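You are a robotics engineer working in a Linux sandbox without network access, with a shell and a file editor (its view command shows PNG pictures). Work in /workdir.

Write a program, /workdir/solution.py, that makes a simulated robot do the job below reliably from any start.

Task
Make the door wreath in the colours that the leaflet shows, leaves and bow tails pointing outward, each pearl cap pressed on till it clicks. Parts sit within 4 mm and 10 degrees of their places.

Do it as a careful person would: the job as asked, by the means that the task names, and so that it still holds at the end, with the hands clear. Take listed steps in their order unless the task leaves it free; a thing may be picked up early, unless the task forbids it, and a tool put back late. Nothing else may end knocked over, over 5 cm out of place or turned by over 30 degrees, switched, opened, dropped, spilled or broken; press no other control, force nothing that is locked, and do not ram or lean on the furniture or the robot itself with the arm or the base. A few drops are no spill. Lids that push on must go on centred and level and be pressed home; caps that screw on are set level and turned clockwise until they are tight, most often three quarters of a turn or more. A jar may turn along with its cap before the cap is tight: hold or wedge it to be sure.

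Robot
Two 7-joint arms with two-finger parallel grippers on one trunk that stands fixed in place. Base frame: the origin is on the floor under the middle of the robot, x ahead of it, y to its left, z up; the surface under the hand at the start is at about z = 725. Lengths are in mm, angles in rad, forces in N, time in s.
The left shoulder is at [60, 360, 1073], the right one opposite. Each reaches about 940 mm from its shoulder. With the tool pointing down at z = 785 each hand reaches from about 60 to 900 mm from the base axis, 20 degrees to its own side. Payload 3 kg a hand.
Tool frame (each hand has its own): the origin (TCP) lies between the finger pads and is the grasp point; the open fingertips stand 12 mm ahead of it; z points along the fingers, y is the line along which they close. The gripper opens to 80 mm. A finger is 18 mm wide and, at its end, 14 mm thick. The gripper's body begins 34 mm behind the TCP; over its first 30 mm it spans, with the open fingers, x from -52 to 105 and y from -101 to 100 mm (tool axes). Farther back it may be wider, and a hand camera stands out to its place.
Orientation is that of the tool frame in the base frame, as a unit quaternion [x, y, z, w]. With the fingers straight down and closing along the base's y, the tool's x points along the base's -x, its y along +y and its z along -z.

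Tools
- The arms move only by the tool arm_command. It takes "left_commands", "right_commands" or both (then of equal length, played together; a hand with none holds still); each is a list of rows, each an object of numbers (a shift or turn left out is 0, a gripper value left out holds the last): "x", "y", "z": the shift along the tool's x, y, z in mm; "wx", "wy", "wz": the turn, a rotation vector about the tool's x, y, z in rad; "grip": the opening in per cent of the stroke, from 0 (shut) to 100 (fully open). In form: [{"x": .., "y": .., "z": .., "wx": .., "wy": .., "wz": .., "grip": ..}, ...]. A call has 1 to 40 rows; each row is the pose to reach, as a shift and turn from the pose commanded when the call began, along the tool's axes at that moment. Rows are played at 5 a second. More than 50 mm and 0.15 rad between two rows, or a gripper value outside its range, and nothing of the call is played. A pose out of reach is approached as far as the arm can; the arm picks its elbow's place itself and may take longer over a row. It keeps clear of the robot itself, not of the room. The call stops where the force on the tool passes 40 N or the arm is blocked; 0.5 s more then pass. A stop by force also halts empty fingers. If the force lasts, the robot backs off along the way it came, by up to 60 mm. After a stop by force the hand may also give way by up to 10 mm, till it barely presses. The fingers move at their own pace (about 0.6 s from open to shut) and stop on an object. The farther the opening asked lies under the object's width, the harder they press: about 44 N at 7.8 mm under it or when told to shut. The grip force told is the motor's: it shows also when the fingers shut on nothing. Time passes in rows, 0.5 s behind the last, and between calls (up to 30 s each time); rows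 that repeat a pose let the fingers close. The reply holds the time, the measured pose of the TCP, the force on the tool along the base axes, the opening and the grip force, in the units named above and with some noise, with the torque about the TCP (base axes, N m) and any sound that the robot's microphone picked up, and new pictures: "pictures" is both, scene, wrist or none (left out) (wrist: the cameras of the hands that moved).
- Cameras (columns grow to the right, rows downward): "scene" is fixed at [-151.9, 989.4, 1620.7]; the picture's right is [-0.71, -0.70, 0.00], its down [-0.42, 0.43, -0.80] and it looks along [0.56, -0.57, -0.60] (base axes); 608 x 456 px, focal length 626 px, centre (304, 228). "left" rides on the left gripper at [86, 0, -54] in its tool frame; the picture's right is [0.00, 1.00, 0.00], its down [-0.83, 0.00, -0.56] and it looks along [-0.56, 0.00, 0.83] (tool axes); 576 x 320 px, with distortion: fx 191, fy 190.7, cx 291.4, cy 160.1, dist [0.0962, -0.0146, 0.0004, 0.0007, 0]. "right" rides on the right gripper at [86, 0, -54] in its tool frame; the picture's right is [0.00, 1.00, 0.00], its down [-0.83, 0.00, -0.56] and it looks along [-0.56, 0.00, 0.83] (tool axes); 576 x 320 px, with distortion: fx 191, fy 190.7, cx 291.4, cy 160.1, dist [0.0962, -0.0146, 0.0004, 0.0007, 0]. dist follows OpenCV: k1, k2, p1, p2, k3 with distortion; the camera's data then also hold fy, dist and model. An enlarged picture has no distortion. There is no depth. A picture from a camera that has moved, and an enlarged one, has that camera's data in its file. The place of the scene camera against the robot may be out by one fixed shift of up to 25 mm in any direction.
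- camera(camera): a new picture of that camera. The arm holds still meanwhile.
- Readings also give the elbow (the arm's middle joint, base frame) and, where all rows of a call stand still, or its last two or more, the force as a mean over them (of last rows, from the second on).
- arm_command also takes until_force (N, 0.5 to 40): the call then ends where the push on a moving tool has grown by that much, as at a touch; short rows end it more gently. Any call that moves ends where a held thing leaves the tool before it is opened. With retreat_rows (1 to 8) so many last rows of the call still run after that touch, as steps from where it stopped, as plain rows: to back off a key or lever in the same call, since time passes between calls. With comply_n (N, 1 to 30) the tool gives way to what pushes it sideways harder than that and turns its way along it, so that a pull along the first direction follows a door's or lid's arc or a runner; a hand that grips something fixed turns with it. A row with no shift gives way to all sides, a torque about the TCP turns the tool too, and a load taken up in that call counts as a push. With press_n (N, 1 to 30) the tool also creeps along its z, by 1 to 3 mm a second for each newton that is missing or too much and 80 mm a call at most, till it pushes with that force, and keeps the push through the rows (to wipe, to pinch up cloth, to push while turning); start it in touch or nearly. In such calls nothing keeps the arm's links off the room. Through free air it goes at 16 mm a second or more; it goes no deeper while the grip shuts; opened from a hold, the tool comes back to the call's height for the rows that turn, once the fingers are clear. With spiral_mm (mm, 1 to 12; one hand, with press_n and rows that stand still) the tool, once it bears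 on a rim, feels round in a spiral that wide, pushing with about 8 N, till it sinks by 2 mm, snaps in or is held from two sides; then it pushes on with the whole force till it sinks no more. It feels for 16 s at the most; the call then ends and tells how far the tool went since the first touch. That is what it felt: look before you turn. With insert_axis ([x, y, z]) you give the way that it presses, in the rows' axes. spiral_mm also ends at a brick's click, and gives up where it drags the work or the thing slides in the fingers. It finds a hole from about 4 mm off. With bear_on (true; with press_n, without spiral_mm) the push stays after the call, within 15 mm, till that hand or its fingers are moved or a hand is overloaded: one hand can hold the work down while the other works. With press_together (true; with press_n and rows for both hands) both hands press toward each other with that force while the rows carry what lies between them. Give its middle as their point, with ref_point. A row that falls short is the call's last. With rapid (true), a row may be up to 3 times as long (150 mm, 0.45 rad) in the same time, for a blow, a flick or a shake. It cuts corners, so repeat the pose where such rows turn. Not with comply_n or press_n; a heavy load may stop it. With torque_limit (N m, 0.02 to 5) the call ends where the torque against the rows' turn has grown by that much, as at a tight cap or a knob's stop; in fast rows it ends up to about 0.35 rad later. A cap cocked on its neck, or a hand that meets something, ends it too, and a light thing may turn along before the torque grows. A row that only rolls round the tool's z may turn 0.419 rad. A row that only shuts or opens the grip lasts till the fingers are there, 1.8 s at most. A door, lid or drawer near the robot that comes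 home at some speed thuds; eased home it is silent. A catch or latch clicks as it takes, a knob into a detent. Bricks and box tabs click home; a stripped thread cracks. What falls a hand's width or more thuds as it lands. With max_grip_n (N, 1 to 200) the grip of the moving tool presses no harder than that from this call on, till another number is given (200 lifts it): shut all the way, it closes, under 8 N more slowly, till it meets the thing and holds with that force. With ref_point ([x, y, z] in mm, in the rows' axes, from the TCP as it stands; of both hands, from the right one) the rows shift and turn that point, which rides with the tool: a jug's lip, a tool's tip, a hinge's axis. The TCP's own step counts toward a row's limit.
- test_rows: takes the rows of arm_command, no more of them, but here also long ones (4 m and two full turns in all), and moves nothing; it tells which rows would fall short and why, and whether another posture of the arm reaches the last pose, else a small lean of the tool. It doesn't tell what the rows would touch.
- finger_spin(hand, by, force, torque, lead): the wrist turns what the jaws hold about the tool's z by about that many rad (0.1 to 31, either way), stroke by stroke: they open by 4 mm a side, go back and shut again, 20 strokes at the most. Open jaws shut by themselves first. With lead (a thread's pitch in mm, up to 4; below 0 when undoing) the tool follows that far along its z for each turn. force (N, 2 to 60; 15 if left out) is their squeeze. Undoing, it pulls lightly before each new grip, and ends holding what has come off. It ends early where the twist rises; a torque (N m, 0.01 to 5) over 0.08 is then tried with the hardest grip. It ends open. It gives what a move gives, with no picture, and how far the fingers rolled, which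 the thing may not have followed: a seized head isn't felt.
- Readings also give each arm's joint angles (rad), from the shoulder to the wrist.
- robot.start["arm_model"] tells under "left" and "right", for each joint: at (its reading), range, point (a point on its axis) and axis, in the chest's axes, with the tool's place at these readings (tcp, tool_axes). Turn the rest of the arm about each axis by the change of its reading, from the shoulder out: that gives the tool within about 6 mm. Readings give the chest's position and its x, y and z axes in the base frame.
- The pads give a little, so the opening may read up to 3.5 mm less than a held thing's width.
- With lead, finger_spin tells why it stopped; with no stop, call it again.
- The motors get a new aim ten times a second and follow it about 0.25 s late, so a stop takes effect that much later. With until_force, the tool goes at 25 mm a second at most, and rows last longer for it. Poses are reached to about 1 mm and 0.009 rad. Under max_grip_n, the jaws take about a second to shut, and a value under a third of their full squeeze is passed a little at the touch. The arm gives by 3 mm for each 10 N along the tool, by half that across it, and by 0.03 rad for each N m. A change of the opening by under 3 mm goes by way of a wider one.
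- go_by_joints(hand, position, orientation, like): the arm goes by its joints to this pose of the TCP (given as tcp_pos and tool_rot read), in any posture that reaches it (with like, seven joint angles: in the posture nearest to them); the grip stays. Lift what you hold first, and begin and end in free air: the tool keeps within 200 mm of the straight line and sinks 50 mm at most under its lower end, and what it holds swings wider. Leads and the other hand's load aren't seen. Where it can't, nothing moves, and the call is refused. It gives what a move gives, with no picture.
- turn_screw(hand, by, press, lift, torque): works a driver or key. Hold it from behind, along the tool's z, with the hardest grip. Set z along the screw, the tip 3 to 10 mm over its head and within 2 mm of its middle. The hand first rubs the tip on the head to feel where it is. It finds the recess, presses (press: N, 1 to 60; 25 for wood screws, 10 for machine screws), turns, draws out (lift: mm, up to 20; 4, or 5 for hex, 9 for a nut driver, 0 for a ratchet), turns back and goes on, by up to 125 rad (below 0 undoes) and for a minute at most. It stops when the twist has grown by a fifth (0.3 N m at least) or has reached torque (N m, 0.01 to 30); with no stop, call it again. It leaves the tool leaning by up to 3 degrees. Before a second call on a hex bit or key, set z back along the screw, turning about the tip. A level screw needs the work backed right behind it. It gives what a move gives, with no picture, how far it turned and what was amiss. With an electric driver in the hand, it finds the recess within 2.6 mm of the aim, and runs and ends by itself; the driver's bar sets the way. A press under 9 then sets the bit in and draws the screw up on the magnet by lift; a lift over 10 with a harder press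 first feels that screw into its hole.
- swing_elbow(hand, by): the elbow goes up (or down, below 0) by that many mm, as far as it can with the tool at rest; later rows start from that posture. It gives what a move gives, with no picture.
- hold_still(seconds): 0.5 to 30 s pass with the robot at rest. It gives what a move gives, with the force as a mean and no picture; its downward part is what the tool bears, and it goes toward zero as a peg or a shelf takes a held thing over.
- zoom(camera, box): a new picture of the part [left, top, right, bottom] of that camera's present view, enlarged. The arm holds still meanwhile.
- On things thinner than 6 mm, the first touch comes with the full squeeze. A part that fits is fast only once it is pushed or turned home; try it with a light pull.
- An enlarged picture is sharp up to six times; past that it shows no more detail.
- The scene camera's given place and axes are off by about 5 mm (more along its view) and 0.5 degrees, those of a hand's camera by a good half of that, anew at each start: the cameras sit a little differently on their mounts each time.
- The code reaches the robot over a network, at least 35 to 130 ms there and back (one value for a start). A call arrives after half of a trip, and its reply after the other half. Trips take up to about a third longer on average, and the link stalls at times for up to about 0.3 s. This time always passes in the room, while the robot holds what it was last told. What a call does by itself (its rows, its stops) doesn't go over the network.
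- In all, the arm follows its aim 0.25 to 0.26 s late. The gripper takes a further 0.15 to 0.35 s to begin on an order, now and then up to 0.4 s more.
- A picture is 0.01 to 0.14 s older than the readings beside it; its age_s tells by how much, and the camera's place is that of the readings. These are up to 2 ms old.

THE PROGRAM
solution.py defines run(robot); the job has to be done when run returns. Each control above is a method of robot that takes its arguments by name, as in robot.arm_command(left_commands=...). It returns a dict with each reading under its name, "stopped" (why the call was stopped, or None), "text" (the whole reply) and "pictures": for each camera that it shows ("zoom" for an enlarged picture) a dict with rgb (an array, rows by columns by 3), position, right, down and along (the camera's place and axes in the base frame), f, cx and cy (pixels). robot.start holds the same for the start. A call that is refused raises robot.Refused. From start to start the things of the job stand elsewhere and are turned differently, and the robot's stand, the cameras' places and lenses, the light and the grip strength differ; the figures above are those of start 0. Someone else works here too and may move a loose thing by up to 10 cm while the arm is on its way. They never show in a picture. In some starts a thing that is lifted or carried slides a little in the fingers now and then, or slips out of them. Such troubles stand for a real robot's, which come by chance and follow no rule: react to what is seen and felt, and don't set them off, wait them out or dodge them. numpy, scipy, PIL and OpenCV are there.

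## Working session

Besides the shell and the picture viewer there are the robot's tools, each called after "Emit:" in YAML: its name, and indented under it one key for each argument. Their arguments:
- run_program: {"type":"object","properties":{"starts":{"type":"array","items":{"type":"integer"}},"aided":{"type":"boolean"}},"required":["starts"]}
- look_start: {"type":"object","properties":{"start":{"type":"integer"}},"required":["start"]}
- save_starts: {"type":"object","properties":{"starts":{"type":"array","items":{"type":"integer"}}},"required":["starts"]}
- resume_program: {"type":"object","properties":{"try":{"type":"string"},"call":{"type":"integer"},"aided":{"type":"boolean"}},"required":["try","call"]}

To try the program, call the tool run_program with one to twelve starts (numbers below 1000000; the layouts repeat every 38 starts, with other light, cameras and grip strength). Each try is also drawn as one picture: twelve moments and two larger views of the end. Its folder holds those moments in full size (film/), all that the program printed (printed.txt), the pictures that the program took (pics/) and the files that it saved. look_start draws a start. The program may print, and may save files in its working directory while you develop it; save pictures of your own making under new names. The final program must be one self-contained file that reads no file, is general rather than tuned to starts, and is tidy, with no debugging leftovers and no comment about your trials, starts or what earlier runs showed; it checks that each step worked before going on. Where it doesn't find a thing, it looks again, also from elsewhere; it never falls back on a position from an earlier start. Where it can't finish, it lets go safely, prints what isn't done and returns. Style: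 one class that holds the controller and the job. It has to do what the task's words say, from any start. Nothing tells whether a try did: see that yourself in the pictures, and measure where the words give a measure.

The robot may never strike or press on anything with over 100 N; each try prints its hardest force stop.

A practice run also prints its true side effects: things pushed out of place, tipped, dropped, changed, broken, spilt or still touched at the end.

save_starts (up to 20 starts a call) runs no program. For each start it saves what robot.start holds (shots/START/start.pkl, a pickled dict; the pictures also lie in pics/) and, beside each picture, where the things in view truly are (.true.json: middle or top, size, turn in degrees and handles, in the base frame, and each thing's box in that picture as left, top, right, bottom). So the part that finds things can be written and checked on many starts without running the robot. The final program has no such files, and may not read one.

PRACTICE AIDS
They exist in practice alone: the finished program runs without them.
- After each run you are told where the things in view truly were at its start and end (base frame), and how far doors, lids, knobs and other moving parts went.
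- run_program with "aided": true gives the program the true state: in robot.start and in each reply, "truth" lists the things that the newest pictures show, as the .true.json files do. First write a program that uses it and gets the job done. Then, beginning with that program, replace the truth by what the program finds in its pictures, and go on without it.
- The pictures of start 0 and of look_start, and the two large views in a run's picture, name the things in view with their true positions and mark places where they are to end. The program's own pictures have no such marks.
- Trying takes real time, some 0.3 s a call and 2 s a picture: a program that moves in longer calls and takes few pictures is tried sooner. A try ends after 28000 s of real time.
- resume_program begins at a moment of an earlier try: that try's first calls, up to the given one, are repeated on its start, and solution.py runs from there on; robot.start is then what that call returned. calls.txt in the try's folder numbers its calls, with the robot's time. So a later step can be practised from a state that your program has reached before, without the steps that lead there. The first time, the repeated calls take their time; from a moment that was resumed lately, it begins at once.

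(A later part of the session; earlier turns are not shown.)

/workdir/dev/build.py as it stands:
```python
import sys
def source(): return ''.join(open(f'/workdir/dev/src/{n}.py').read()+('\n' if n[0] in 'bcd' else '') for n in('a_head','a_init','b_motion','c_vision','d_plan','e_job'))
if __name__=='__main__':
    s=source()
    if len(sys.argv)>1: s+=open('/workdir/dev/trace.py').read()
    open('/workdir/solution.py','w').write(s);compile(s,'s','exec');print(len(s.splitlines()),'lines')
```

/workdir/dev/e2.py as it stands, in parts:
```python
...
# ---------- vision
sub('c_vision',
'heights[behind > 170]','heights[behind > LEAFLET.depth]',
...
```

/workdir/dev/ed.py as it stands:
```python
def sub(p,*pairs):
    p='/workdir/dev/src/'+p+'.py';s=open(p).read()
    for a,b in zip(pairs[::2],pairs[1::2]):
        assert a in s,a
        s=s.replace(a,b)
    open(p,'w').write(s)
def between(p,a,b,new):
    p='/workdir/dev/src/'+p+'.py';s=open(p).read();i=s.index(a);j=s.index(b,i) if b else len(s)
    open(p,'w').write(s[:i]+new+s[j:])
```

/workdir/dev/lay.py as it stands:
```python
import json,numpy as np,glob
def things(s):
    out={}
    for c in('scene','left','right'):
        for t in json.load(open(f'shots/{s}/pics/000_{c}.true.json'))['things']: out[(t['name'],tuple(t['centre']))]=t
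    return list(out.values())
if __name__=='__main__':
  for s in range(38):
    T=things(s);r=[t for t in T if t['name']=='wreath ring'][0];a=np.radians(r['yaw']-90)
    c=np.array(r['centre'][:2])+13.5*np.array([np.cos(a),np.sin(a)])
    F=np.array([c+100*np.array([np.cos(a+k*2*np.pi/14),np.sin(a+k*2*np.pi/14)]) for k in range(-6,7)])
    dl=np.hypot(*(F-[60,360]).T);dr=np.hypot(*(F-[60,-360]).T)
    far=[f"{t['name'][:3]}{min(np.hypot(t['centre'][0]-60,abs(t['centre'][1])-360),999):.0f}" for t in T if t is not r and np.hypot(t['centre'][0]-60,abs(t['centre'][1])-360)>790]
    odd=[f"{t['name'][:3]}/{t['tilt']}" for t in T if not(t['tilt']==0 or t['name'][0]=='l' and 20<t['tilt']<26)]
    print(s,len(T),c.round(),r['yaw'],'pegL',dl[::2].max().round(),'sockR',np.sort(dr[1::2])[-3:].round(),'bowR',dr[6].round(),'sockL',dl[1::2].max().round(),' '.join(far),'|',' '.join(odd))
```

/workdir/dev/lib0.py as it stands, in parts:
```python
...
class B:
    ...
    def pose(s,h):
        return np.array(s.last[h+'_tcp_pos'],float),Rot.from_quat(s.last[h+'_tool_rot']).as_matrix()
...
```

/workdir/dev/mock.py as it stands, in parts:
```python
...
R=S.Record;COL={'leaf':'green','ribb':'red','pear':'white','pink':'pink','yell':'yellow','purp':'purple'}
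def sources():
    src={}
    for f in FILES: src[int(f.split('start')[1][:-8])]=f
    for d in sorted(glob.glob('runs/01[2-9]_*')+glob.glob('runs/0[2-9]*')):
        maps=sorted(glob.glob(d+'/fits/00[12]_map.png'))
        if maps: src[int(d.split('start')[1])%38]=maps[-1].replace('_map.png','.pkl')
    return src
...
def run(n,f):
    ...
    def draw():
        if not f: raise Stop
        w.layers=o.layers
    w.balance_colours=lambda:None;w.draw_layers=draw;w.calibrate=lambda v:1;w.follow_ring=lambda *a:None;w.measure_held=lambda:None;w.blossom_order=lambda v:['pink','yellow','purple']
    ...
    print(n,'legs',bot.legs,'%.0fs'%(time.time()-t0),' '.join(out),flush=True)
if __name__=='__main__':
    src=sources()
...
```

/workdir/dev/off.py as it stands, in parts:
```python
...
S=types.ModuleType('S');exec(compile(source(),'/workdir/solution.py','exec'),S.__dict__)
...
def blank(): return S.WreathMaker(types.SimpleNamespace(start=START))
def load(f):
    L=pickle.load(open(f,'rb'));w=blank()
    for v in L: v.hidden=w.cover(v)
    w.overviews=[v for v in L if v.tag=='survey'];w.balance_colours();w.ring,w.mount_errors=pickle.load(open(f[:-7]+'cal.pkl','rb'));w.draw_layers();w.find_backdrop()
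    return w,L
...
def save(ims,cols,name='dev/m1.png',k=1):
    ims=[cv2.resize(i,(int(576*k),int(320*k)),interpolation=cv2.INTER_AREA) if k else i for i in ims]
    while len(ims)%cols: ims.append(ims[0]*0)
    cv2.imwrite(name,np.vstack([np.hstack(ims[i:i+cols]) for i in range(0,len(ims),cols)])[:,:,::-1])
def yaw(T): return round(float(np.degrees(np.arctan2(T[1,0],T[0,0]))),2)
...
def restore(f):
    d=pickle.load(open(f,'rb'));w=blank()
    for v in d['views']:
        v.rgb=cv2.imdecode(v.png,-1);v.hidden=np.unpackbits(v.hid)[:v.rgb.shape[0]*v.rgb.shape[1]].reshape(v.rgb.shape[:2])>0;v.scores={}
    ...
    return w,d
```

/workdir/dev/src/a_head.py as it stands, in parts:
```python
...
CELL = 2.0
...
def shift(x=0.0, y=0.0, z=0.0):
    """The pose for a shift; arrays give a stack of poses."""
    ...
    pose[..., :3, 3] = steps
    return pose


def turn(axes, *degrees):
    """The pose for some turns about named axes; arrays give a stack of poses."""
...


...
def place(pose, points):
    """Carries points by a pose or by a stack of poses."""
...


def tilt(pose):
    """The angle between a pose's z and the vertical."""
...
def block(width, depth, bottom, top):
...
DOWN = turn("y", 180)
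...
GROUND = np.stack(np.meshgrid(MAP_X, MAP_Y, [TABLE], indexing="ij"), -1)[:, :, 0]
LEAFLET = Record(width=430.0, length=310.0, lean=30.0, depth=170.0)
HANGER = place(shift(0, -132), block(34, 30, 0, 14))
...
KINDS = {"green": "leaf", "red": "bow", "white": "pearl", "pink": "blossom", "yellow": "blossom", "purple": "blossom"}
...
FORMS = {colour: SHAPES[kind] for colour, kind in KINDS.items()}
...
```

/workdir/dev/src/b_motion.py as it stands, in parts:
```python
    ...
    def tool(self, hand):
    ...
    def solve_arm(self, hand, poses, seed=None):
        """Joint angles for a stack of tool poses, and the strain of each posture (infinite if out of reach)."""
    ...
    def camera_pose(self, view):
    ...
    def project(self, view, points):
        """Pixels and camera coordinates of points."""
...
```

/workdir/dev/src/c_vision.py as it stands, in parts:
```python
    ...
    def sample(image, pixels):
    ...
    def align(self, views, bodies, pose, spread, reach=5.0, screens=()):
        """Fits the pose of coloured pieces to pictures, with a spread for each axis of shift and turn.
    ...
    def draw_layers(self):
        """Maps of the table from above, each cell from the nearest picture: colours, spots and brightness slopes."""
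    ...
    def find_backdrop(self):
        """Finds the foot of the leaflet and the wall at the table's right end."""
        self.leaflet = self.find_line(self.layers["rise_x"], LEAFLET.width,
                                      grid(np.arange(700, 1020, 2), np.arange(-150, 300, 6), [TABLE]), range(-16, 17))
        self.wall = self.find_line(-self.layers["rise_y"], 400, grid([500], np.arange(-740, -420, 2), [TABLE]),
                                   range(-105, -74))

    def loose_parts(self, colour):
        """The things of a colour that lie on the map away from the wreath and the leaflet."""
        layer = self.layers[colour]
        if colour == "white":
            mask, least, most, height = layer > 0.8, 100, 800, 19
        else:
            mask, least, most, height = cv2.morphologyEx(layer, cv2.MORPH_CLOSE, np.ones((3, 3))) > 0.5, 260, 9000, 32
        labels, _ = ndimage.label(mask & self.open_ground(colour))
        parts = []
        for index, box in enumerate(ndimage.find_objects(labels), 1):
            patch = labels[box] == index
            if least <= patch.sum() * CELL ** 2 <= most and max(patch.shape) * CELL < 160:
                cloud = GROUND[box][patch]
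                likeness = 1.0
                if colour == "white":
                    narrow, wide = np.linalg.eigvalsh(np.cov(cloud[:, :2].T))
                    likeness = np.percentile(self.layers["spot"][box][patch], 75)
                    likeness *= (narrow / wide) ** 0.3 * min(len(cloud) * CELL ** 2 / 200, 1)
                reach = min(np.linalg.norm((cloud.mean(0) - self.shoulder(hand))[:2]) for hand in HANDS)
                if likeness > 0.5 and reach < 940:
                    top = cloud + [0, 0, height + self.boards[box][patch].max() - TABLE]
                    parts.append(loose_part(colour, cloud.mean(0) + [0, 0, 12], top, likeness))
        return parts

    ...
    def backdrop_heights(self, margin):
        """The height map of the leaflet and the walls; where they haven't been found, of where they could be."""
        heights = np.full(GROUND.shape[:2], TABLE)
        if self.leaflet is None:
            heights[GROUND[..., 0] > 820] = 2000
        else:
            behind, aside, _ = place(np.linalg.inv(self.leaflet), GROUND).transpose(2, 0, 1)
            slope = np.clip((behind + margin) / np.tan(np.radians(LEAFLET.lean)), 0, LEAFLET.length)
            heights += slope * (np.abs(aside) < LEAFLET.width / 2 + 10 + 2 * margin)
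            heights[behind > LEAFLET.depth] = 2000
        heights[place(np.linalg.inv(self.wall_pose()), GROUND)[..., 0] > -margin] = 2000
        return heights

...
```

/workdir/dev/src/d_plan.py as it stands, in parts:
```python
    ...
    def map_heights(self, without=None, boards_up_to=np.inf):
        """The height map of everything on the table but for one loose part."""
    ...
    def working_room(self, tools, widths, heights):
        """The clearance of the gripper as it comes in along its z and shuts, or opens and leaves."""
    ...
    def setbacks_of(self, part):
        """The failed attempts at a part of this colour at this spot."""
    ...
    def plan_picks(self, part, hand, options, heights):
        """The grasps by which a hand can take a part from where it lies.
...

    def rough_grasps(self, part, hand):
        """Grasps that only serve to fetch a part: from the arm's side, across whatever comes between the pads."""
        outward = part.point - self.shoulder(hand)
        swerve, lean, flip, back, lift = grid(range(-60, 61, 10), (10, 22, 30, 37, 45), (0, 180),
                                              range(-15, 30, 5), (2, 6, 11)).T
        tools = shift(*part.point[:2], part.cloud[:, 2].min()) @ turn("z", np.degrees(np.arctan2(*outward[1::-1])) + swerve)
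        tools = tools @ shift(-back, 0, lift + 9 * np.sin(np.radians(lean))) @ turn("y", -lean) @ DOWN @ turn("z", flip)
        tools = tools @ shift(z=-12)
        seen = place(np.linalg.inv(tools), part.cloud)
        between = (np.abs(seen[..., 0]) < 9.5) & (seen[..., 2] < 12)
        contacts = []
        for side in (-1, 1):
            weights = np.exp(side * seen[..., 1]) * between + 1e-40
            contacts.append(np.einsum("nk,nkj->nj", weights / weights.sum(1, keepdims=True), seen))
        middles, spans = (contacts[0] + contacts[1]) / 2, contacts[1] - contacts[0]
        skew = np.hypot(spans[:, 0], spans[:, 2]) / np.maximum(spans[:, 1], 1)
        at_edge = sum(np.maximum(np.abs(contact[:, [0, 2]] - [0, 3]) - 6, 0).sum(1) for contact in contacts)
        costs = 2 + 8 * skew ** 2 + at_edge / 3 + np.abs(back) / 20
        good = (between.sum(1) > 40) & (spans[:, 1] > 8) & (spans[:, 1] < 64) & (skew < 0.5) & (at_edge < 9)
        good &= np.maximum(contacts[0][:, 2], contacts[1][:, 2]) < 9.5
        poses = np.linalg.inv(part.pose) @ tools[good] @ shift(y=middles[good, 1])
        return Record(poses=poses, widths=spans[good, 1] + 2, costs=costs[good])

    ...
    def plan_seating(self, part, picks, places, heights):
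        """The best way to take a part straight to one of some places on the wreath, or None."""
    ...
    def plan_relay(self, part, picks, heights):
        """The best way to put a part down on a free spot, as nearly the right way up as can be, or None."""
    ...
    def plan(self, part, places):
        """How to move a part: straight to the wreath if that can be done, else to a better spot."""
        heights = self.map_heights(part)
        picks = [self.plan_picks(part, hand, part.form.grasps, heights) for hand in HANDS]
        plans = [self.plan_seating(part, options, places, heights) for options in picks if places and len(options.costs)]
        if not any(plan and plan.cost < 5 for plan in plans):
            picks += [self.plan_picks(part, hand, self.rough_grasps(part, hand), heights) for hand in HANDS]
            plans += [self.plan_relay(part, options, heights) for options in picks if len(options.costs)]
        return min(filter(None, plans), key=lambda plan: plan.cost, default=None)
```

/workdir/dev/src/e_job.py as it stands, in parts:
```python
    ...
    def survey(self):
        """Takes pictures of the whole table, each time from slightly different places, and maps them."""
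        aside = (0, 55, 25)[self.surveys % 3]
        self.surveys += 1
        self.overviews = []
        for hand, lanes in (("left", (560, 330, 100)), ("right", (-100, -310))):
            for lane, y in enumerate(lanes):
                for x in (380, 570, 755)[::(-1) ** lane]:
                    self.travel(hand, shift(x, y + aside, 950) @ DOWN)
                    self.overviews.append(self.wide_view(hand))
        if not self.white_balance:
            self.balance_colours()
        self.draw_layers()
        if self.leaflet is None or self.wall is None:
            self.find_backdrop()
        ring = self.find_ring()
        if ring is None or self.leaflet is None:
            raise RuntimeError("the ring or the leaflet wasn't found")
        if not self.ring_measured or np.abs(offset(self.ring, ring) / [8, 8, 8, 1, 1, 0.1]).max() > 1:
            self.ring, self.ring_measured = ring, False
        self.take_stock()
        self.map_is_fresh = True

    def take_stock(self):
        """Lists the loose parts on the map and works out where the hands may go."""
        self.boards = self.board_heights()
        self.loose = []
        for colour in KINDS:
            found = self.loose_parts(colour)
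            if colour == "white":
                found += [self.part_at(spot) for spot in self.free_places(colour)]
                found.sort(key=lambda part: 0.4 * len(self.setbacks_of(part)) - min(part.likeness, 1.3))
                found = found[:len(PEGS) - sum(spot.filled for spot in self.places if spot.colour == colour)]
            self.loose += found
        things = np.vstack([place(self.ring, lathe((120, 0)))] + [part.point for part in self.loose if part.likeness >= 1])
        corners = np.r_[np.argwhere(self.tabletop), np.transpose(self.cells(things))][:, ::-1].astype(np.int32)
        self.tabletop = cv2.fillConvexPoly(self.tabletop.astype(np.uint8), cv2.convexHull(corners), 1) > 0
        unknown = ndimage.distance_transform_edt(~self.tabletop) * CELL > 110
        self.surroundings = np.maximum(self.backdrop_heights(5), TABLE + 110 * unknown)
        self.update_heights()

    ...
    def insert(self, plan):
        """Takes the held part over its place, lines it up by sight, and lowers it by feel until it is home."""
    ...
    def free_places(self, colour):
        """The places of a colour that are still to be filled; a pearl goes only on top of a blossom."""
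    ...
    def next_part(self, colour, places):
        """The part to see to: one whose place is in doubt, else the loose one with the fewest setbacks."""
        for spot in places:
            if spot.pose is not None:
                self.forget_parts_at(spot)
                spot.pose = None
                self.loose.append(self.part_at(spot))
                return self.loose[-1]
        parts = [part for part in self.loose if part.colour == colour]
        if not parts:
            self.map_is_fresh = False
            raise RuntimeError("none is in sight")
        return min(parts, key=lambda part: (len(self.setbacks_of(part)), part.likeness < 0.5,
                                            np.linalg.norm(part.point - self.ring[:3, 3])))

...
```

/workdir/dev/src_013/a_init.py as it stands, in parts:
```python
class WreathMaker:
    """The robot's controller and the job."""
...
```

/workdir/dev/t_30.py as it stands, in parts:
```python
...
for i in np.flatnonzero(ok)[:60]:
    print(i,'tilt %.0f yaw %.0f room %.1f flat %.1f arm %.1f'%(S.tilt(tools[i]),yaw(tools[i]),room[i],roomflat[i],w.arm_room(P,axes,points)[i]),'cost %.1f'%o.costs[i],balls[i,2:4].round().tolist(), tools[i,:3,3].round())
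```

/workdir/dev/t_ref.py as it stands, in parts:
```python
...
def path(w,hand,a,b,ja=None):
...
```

View /workdir/dev/m1.png

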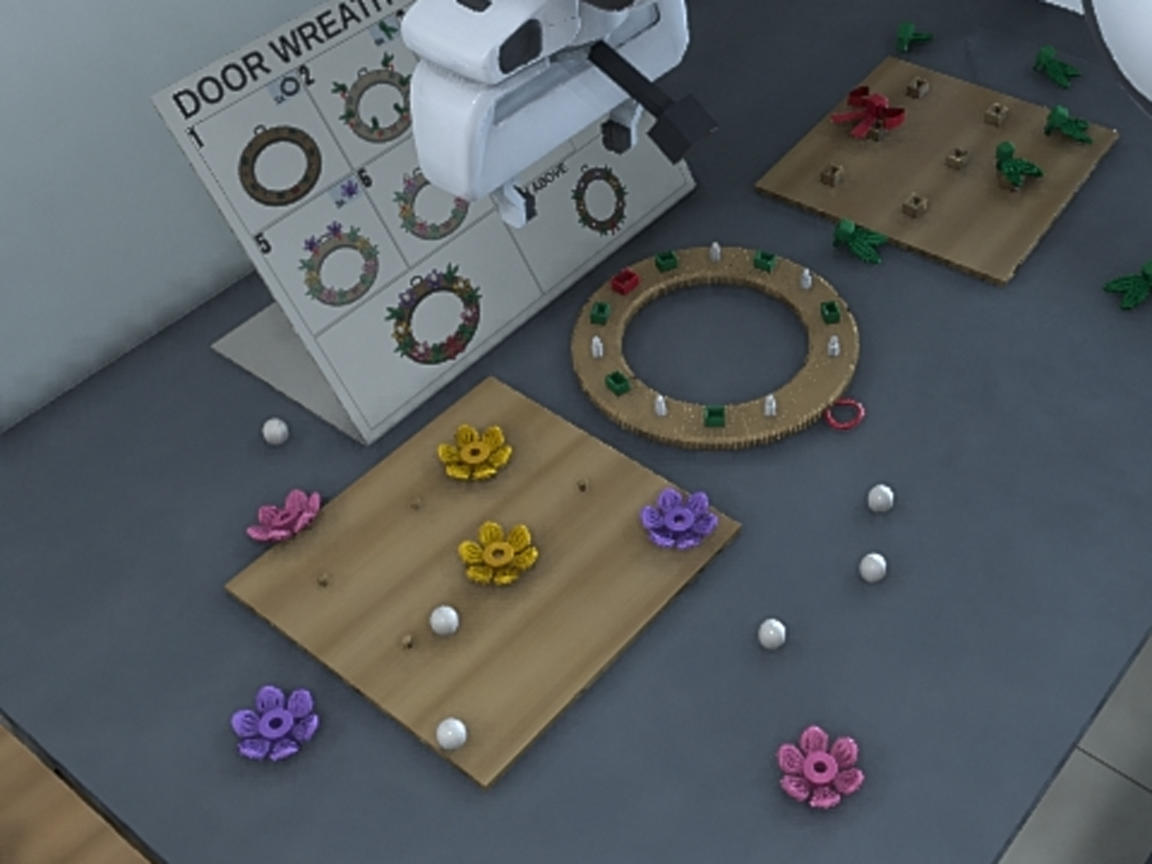

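```bash
cd /workdir; export OMP_NUM_THREADS=2; cat > dev/t_lf.py <<'E'
import sys;sys.path.insert(0,'dev')
from mock import *
ims=[]
for n,f in sorted(sources().items()):
    if f.endswith('log.pkl'): o,_=load(f)
    else: o,d=restore(f);o.overviews=d['views'];o.draw_layers();o.find_backdrop()
    row=[]
    for side in(1,-1):
        a,b=np.meshgrid(np.arange(40,-40,-.6),np.arange(60,-20,-.6))
        P=S.place(o.leaflet,np.dstack([b,side*215+a,0*a]));c=P.mean((0,1))
        v=min(o.overviews,key=lambda v:np.linalg.norm(o.camera_pose(v)[:3,3]-c+[150,0,0]))
        im=o.sample(v.rgb,o.project(v,P)[0]).copy();cv2.circle(im,(67,100),2,(255,0,0),-1);row.append(im)
    im=np.hstack(row);cv2.putText(im,str(n),(3,14),0,.5,(255,255,0),1);ims.append(np.pad(im,((2,2),(4,4),(0,0))))
save(ims,5,k=0)
E
python dev/t_lf.py
```

```text
(no output)
```

View /workdir/dev/m1.png

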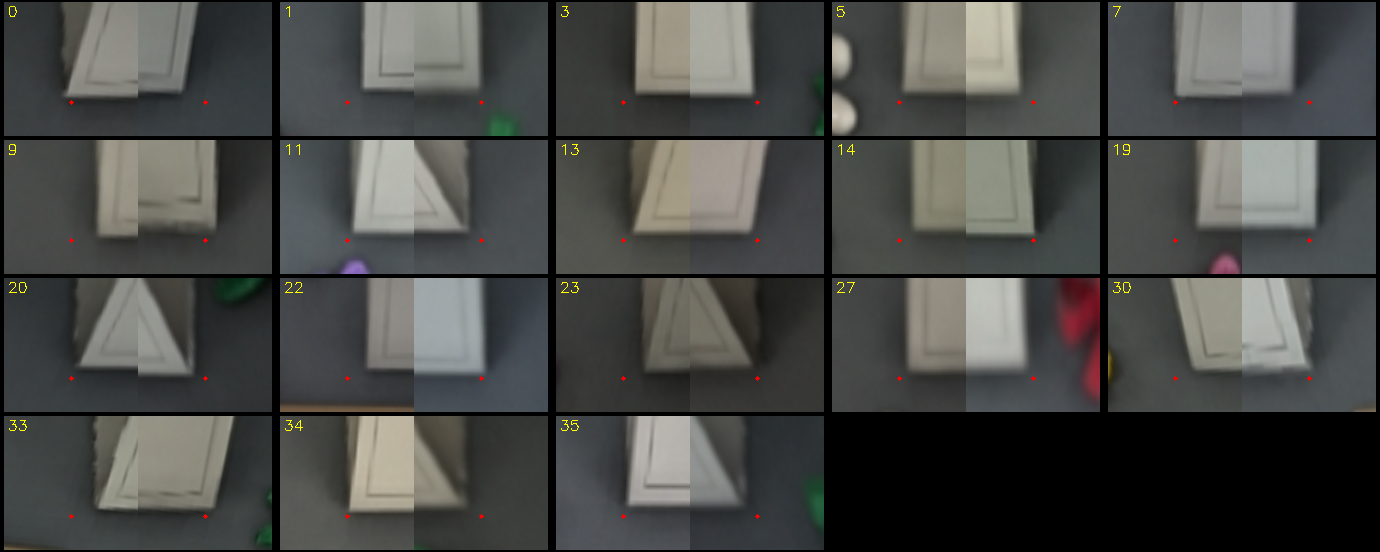

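```bash
cd /workdir; export OMP_NUM_THREADS=2; python - <<'E'
import sys;sys.path.insert(0,'dev')
from ed import *
sub('a_head','width=430.0, length=310.0, lean=30.0, depth=170.0','width=420.0, length=310.0, lean=30.0, depth=166.0')
sub('c_vision','''                                   range(-105, -74))
''','''                                   range(-105, -74))
        if self.leaflet is not None:
            self.fit_leaflet()

    def fit_leaflet(self):
        """Refines the leaflet's pose by the outline of its lower part."""
        views = [view for view in self.overviews if view.tool[0, 3] > 500]
        lean = turn("y", LEAFLET.lean)
        sheet = [(place(lean, block(0.2, LEAFLET.width, 0, 120)), "white")]
        rest = [(place(self.leaflet @ lean, block(0.2, LEAFLET.width + 30, 100, 160)), "white")]
        self.leaflet = self.align(views, sheet, self.leaflet, [8, 8, 0, 0, 0, 2], 12, rest).pose
''','LEAFLET.width / 2 + 10 + 2 * margin','LEAFLET.width / 2 + 2 + margin')
sub('e_job','''        self.draw_layers()
        self.take_stock()

    def measure_ring''','''        self.draw_layers()
        self.fit_leaflet()
        self.take_stock()

    def measure_ring''')
E
sed -i 's/side\*215/side*210/' dev/t_lf.py; time python dev/t_lf.py
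```

```text
real	1m38.527s
user	1m34.126s
sys	0m10.892s
```

View /workdir/dev/m1.png

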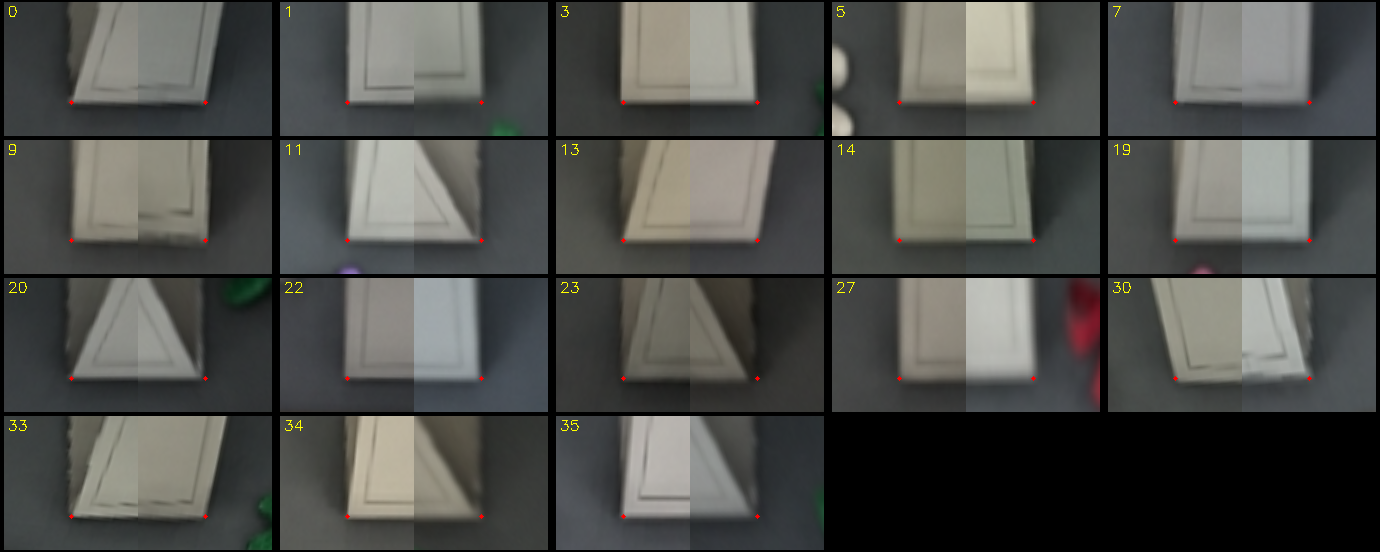

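```bash
cd /workdir; export OMP_NUM_THREADS=1 OPENBLAS_NUM_THREADS=1; sed -i 's/w.layers=o.layers/w.layers=o.layers;w.fit_leaflet=lambda:setattr(w,"leaflet",o.leaflet)/' dev/mock.py; cat > dev/t_cnt.py <<'E'
import sys;sys.path.insert(0,'dev')
from mock import *
for n,f in sorted(sources().items()):
    if f.endswith('log.pkl'): o,_=load(f)
    else: o,d=restore(f);o.overviews=d['views'];o.draw_layers();o.find_backdrop()
    o.take_stock()
    near=[(p.colour[0],*np.abs(S.place(np.linalg.inv(o.leaflet),p.point[None])[0,:2]).round()) for p in o.loose if (lambda q:q[0]>-40 and abs(q[1])<300)(S.place(np.linalg.inv(o.leaflet),p.point[None])[0])]
    print(n,[sum(p.colour==c for p in o.loose) for c in S.KINDS],np.sort([p.likeness for p in o.loose_parts('white')])[::-1][4:9],['%s %d %d'%q for q in near],flush=True)
E
python dev/t_cnt.py & timeout 500 python dev/mock.py 22 30 | uniq -c; wait
```

```text
0 [6, 1, 6, 2, 3, 2] [1.53 1.51] []
1 [6, 1, 6, 2, 2, 2] [1.33 0.93] []
3 [6, 1, 6, 2, 2, 2] [1.87 1.81] ['g 8 269']
5 [6, 1, 6, 2, 2, 2] [1.47 1.35 0.58] ['w 34 155', 'w 19 248', 'w 15 249']
7 [6, 1, 6, 2, 2, 2] [1.43 1.13] ['g 4 290']
9 [6, 1, 6, 2, 2, 2] [1.51 1.44] []
11 [6, 1, 6, 2, 2, 2] [1.32 1.3  0.79 0.53] ['g 38 297']
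13 [6, 1, 6, 2, 2, 2] [1.41 1.35 0.77] ['w 31 148']
14 [6, 1, 6, 2, 2, 2] [1.12 1.11] ['g 1 290', 'p 18 294']
19 [6, 1, 6, 2, 3, 2] [1.42 1.34] []
20 [6, 1, 6, 2, 2, 2] [1.43 1.37] ['g 30 97', 'g 62 246']
22 [6, 1, 6, 2, 2, 2] [1.43 1.24] ['w 66 248']
23 [6, 1, 6, 2, 2, 2] [1.36 0.99] ['g 38 279', 'p 12 293']
27 [6, 1, 6, 2, 2, 2] [1.5  1.37 0.52] ['r 12 258']
30 [6, 1, 6, 2, 2, 2] [1.46 1.34] ['g 88 299', 'y 6 282']
33 [6, 1, 6, 2, 2, 2] [1.44 1.38] ['g 12 259']
34 [6, 1, 6, 2, 2, 2] [1.41 1.16] ['w 35 274']
35 [6, 1, 6, 2, 2, 2] [1.42 1.31] ['g 11 279', 'w 14 268']
      4 white pearl: no hand can take it
      1 The wreath is done.
      1 22 legs 179 61s w:lR(7.3)
      1 The wreath is done.
      1 30 legs 143 39s g:rR(7.0)
```

```bash
cd /workdir; export OMP_NUM_THREADS=1; cat > dev/t_22.py <<'E'
import sys;sys.path.insert(0,'dev')
import mock
from mock import *
old=S.WreathMaker.free_part
def fp(self,part,places):
    pickle.dump({k: v for k, v in vars(self).items() if k in ('ring', 'places', 'boards', 'surroundings', 'tabletop', 'leaflet', 'wall', 'setbacks')} | dict(loose=[R(**{a: b for a, b in vars(p).items() if a not in ('views', 'form')}, me=p is part) for p in self.loose]), open('/tmp/22_plan.pkl', 'wb'));sys.exit()
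S.WreathMaker.free_part=fp
run(22,sources()[22])
E
cat > dev/why.py <<'E'
import sys;sys.path.insert(0,'/workdir/dev')
from off import *
def get(f):
    w=blank();vars(w).update(pickle.load(open(f,'rb')))
    for p in w.loose: p.form=S.FORMS[p.colour]
    for s in w.places: vars(s).setdefault('pose',None)
    return w,[p for p in w.loose if p.me][0]
def why(w,p,more=0):
    H=w.map_heights(p);print(p.colour,p.point,'tilt',np.degrees(np.arccos(p.pose[2,2])).round(),'yaw',yaw(p.pose),'setbacks',len(w.setbacks_of(p)))
    for hand in S.HANDS:
      for name,o in(('std',p.form.grasps),('rough',w.rough_grasps(p,hand))):
        idx=np.flatnonzero((p.pose@o.poses)[:,2,2]<-.45);tools=p.pose@o.poses[idx]
        room=w.working_room(tools,o.widths[idx],w.map_heights(p,p.cloud[:,2].min()));j,s=w.solve_arm(hand,tools);ok=np.isfinite(s)
        pk=w.plan_picks(p,hand,o,H);r=len(pk.costs) and w.plan_relay(p,pk,H);q=len(pk.costs) and name=='std' and w.free_places(p.colour) and w.plan_seating(p,pk,w.free_places(p.colour),H)
        print(hand,name,len(idx),'clear',(room>0).sum(),'reach',ok.sum(),'both',(ok&(room>0)).sum(),'bestroom',np.sort(room[ok])[::-1][:4],'picks',np.sort(pk.costs)[:3],'relay',r and round(r.cost,1),'seat',q and round(q.cost,1))
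        if more:
            for i in np.flatnonzero(ok)[np.argsort(-room[ok])[:more]]: print('    tilt %.0f yaw %.0f room %.1f'%(S.tilt(tools[i]),yaw(tools[i]),room[i]),tools[i,:3,3],tools[i,:3,2])
    im=np.repeat(np.clip((w.map_heights()-725)*5,0,255).astype(np.uint8)[...,None],3,2);cv2.imwrite('/workdir/dev/m1.png',im[::-1,::-1])
if __name__=='__main__': why(*get(sys.argv[1]),int(sys.argv[2]) if len(sys.argv)>2 else 0)
E
python dev/t_22.py; python dev/why.py /tmp/22_plan.pkl 4; python - <<'E'
import sys;sys.path.insert(0,'dev')
from mock import *
for n in(0,19):
    o,d=restore(sources()[n]);o.overviews=d['views'];o.draw_layers();o.find_backdrop();o.take_stock()
    print([(p.point.round(),len(p.cloud)*4) for p in o.loose if p.colour=='yellow'],o.leaflet[:2,3])
E
```

```text
white [869.89 360.74 733.  ] tilt 0.0 yaw 30.0 setbacks 1
left std 2484 clear 1 reach 759 both 0 bestroom [ -8.96 -10.39 -12.96 -13.62] picks [] relay 0 seat 0
    tilt 40 yaw -30 room -9.0 [862.1  365.24 743.22] [ 0.56 -0.32 -0.77]
    tilt 40 yaw 150 room -10.4 [862.1  365.24 743.22] [ 0.56 -0.32 -0.77]
    tilt 40 yaw 150 room -13.0 [859.45 366.77 740.65] [ 0.56 -0.32 -0.77]
    tilt 35 yaw 150 room -13.6 [860.1  366.39 741.67] [ 0.5  -0.29 -0.82]
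left rough 1066 clear 0 reach 908 both 0 bestroom [-13.4  -31.28 -37.9  -38.6 ] picks [] relay 0 seat 0
    tilt 30 yaw 140 room -13.4 [865.31 364.61 741.89] [ 0.38 -0.32 -0.87]
    tilt 37 yaw 150 room -31.3 [863.63 364.33 742.  ] [ 0.52 -0.3  -0.8 ]
    tilt 30 yaw 150 room -37.9 [864.7  363.74 741.89] [ 0.43 -0.25 -0.87]
    tilt 22 yaw 150 room -38.6 [861.66 365.47 741.5 ] [ 0.32 -0.19 -0.93]
right std 2484 clear 1 reach 0 both 0 bestroom [] picks [] relay 0 seat 0
right rough 1054 clear 0 reach 0 both 0 bestroom [] picks [] relay 0 seat 0
[(array([457., 236., 737.]), 1712), (array([598., 725., 737.]), 640), (array([676., 525., 737.]), 2056)] [842.58  38.82]
[(array([611., 590., 737.]), 1948), (array([648., 779., 737.]), 732), (array([917., 389., 737.]), 2016)] [901.87  80.98]
```

```bash
cd /workdir; export OMP_NUM_THREADS=1; python - <<'E'
import sys;sys.path.insert(0,'dev')
from ed import *
sub('d_plan','''    def rough_grasps(self, part, hand):
        """Grasps that only serve to fetch a part: from the arm's side, across whatever comes between the pads."""
''','''    def rough_grasps(self, part, hand, spin):
        """Grasps that only serve to fetch a part: from the arm's side, across whatever comes between the pads.

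        With a spin about the tool's z, one finger is lower than the other.
        """
''','''range(-60, 61, 10), (10, 22, 30, 37, 45), (0, 180),
                                              range(-15, 30, 5), (2, 6, 11)).T
        tools = shift(*part.point[:2], part.cloud[:, 2].min()) @ turn("z", np.degrees(np.arctan2(*outward[1::-1])) + swerve)
        tools = tools @ shift(-back, 0, lift + 9 * np.sin(np.radians(lean))) @ turn("y", -lean) @ DOWN @ turn("z", flip)
        tools = tools @ shift(z=-12)
''','''range(-60, 61, 10), (10, 22, 30, 37, 45), (0, 180),
                                              range(-15, min(int(part.form.radius), 30), 5), (2, 6, 11)).T
        lift += np.sin(np.radians(lean)) * (9 + 16 * np.sin(np.radians(abs(spin))))
        heading = np.degrees(np.arctan2(outward[1], outward[0]))
        tools = shift(*part.point[:2], part.cloud[:, 2].min()) @ turn("z", heading + swerve) @ shift(-back, 0, lift)
        tools = tools @ turn("y", -lean) @ DOWN @ turn("z", flip + spin) @ shift(z=-12)
''',
'''            picks += [self.plan_picks(part, hand, self.rough_grasps(part, hand), heights) for hand in HANDS]
            plans += [self.plan_relay(part, options, heights) for options in picks if len(options.costs)]
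''','''            for spins in ([0], [-20, 20], [-40, 40]):
                picks += [self.plan_picks(part, hand, self.rough_grasps(part, hand, spin), heights)
                          for hand in HANDS for spin in spins]
                plans += [self.plan_relay(part, options, heights) for options in picks if len(options.costs)]
                picks = []
                if any(plans):
                    break
''')
sub('c_vision','''                likeness = 1.0
''','''                likeness = np.clip(len(cloud) * CELL ** 2 / (1200 if KINDS[colour] == "blossom" else 400), 0.6, 1)
''')
sub('e_job','part.likeness < 0.5,','part.likeness < 0.9,')
E
sed -i "s/(('std',p.form.grasps),('rough',w.rough_grasps(p,hand)))/[('std',p.form.grasps)]+[('rough%d'%k,w.rough_grasps(p,hand,k)) for k in(0,-20,20,-40,40)]/" dev/why.py; time python dev/why.py /tmp/22_plan.pkl 2 | grep -v ^right
```

```text
white [869.89 360.74 733.  ] tilt 0.0 yaw 30.0 setbacks 1
left std 2484 clear 1 reach 759 both 0 bestroom [ -8.96 -10.39 -12.96 -13.62] picks [] relay 0 seat 0
    tilt 40 yaw -30 room -9.0 [862.1  365.24 743.22] [ 0.56 -0.32 -0.77]
    tilt 40 yaw 150 room -10.4 [862.1  365.24 743.22] [ 0.56 -0.32 -0.77]
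left rough0 1036 clear 0 reach 880 both 0 bestroom [-13.4  -31.28 -37.9  -38.6 ] picks [] relay 0 seat 0
    tilt 30 yaw 140 room -13.4 [865.31 364.61 741.89] [ 0.38 -0.32 -0.87]
    tilt 37 yaw 150 room -31.3 [863.63 364.33 742.  ] [ 0.52 -0.3  -0.8 ]
left rough-20 688 clear 0 reach 568 both 0 bestroom [-12.92 -31.07 -34.94 -38.25] picks [] relay 0 seat 0
    tilt 45 yaw 167 room -12.9 [872.74 363.3  748.74] [ 0.54 -0.45 -0.71]
    tilt 45 yaw 177 room -31.1 [872.27 363.84 748.72] [ 0.61 -0.35 -0.71]
left rough20 682 clear 0 reach 583 both 0 bestroom [ -9.05  -9.46 -11.73 -12.89] picks [] relay 0 seat 0
    tilt 37 yaw 96 room -9.0 [867.66 357.44 748.51] [ 0.3  -0.52 -0.8 ]
    tilt 37 yaw 106 room -9.5 [868.35 357.14 748.53] [ 0.39 -0.46 -0.8 ]
left rough-40 426 clear 0 reach 341 both 0 bestroom [-34.5  -39.   -42.41 -44.91] picks [] relay 0 seat 0
    tilt 45 yaw -170 room -34.5 [872.23 366.95 745.41] [ 0.54 -0.45 -0.71]
    tilt 45 yaw -170 room -39.0 [876.55 366.78 747.84] [ 0.54 -0.45 -0.71]
left rough40 418 clear 0 reach 347 both 0 bestroom [-4.98 -7.94 -7.97 -9.52] picks [] relay 0 seat 0
    tilt 30 yaw -104 room -5.0 [865.4  353.89 743.96] [ 0.25 -0.43 -0.87]
    tilt 37 yaw -106 room -7.9 [864.48 354.62 744.28] [ 0.3  -0.52 -0.8 ]
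real	0m10.584s
user	0m8.296s
sys	0m2.165s
```

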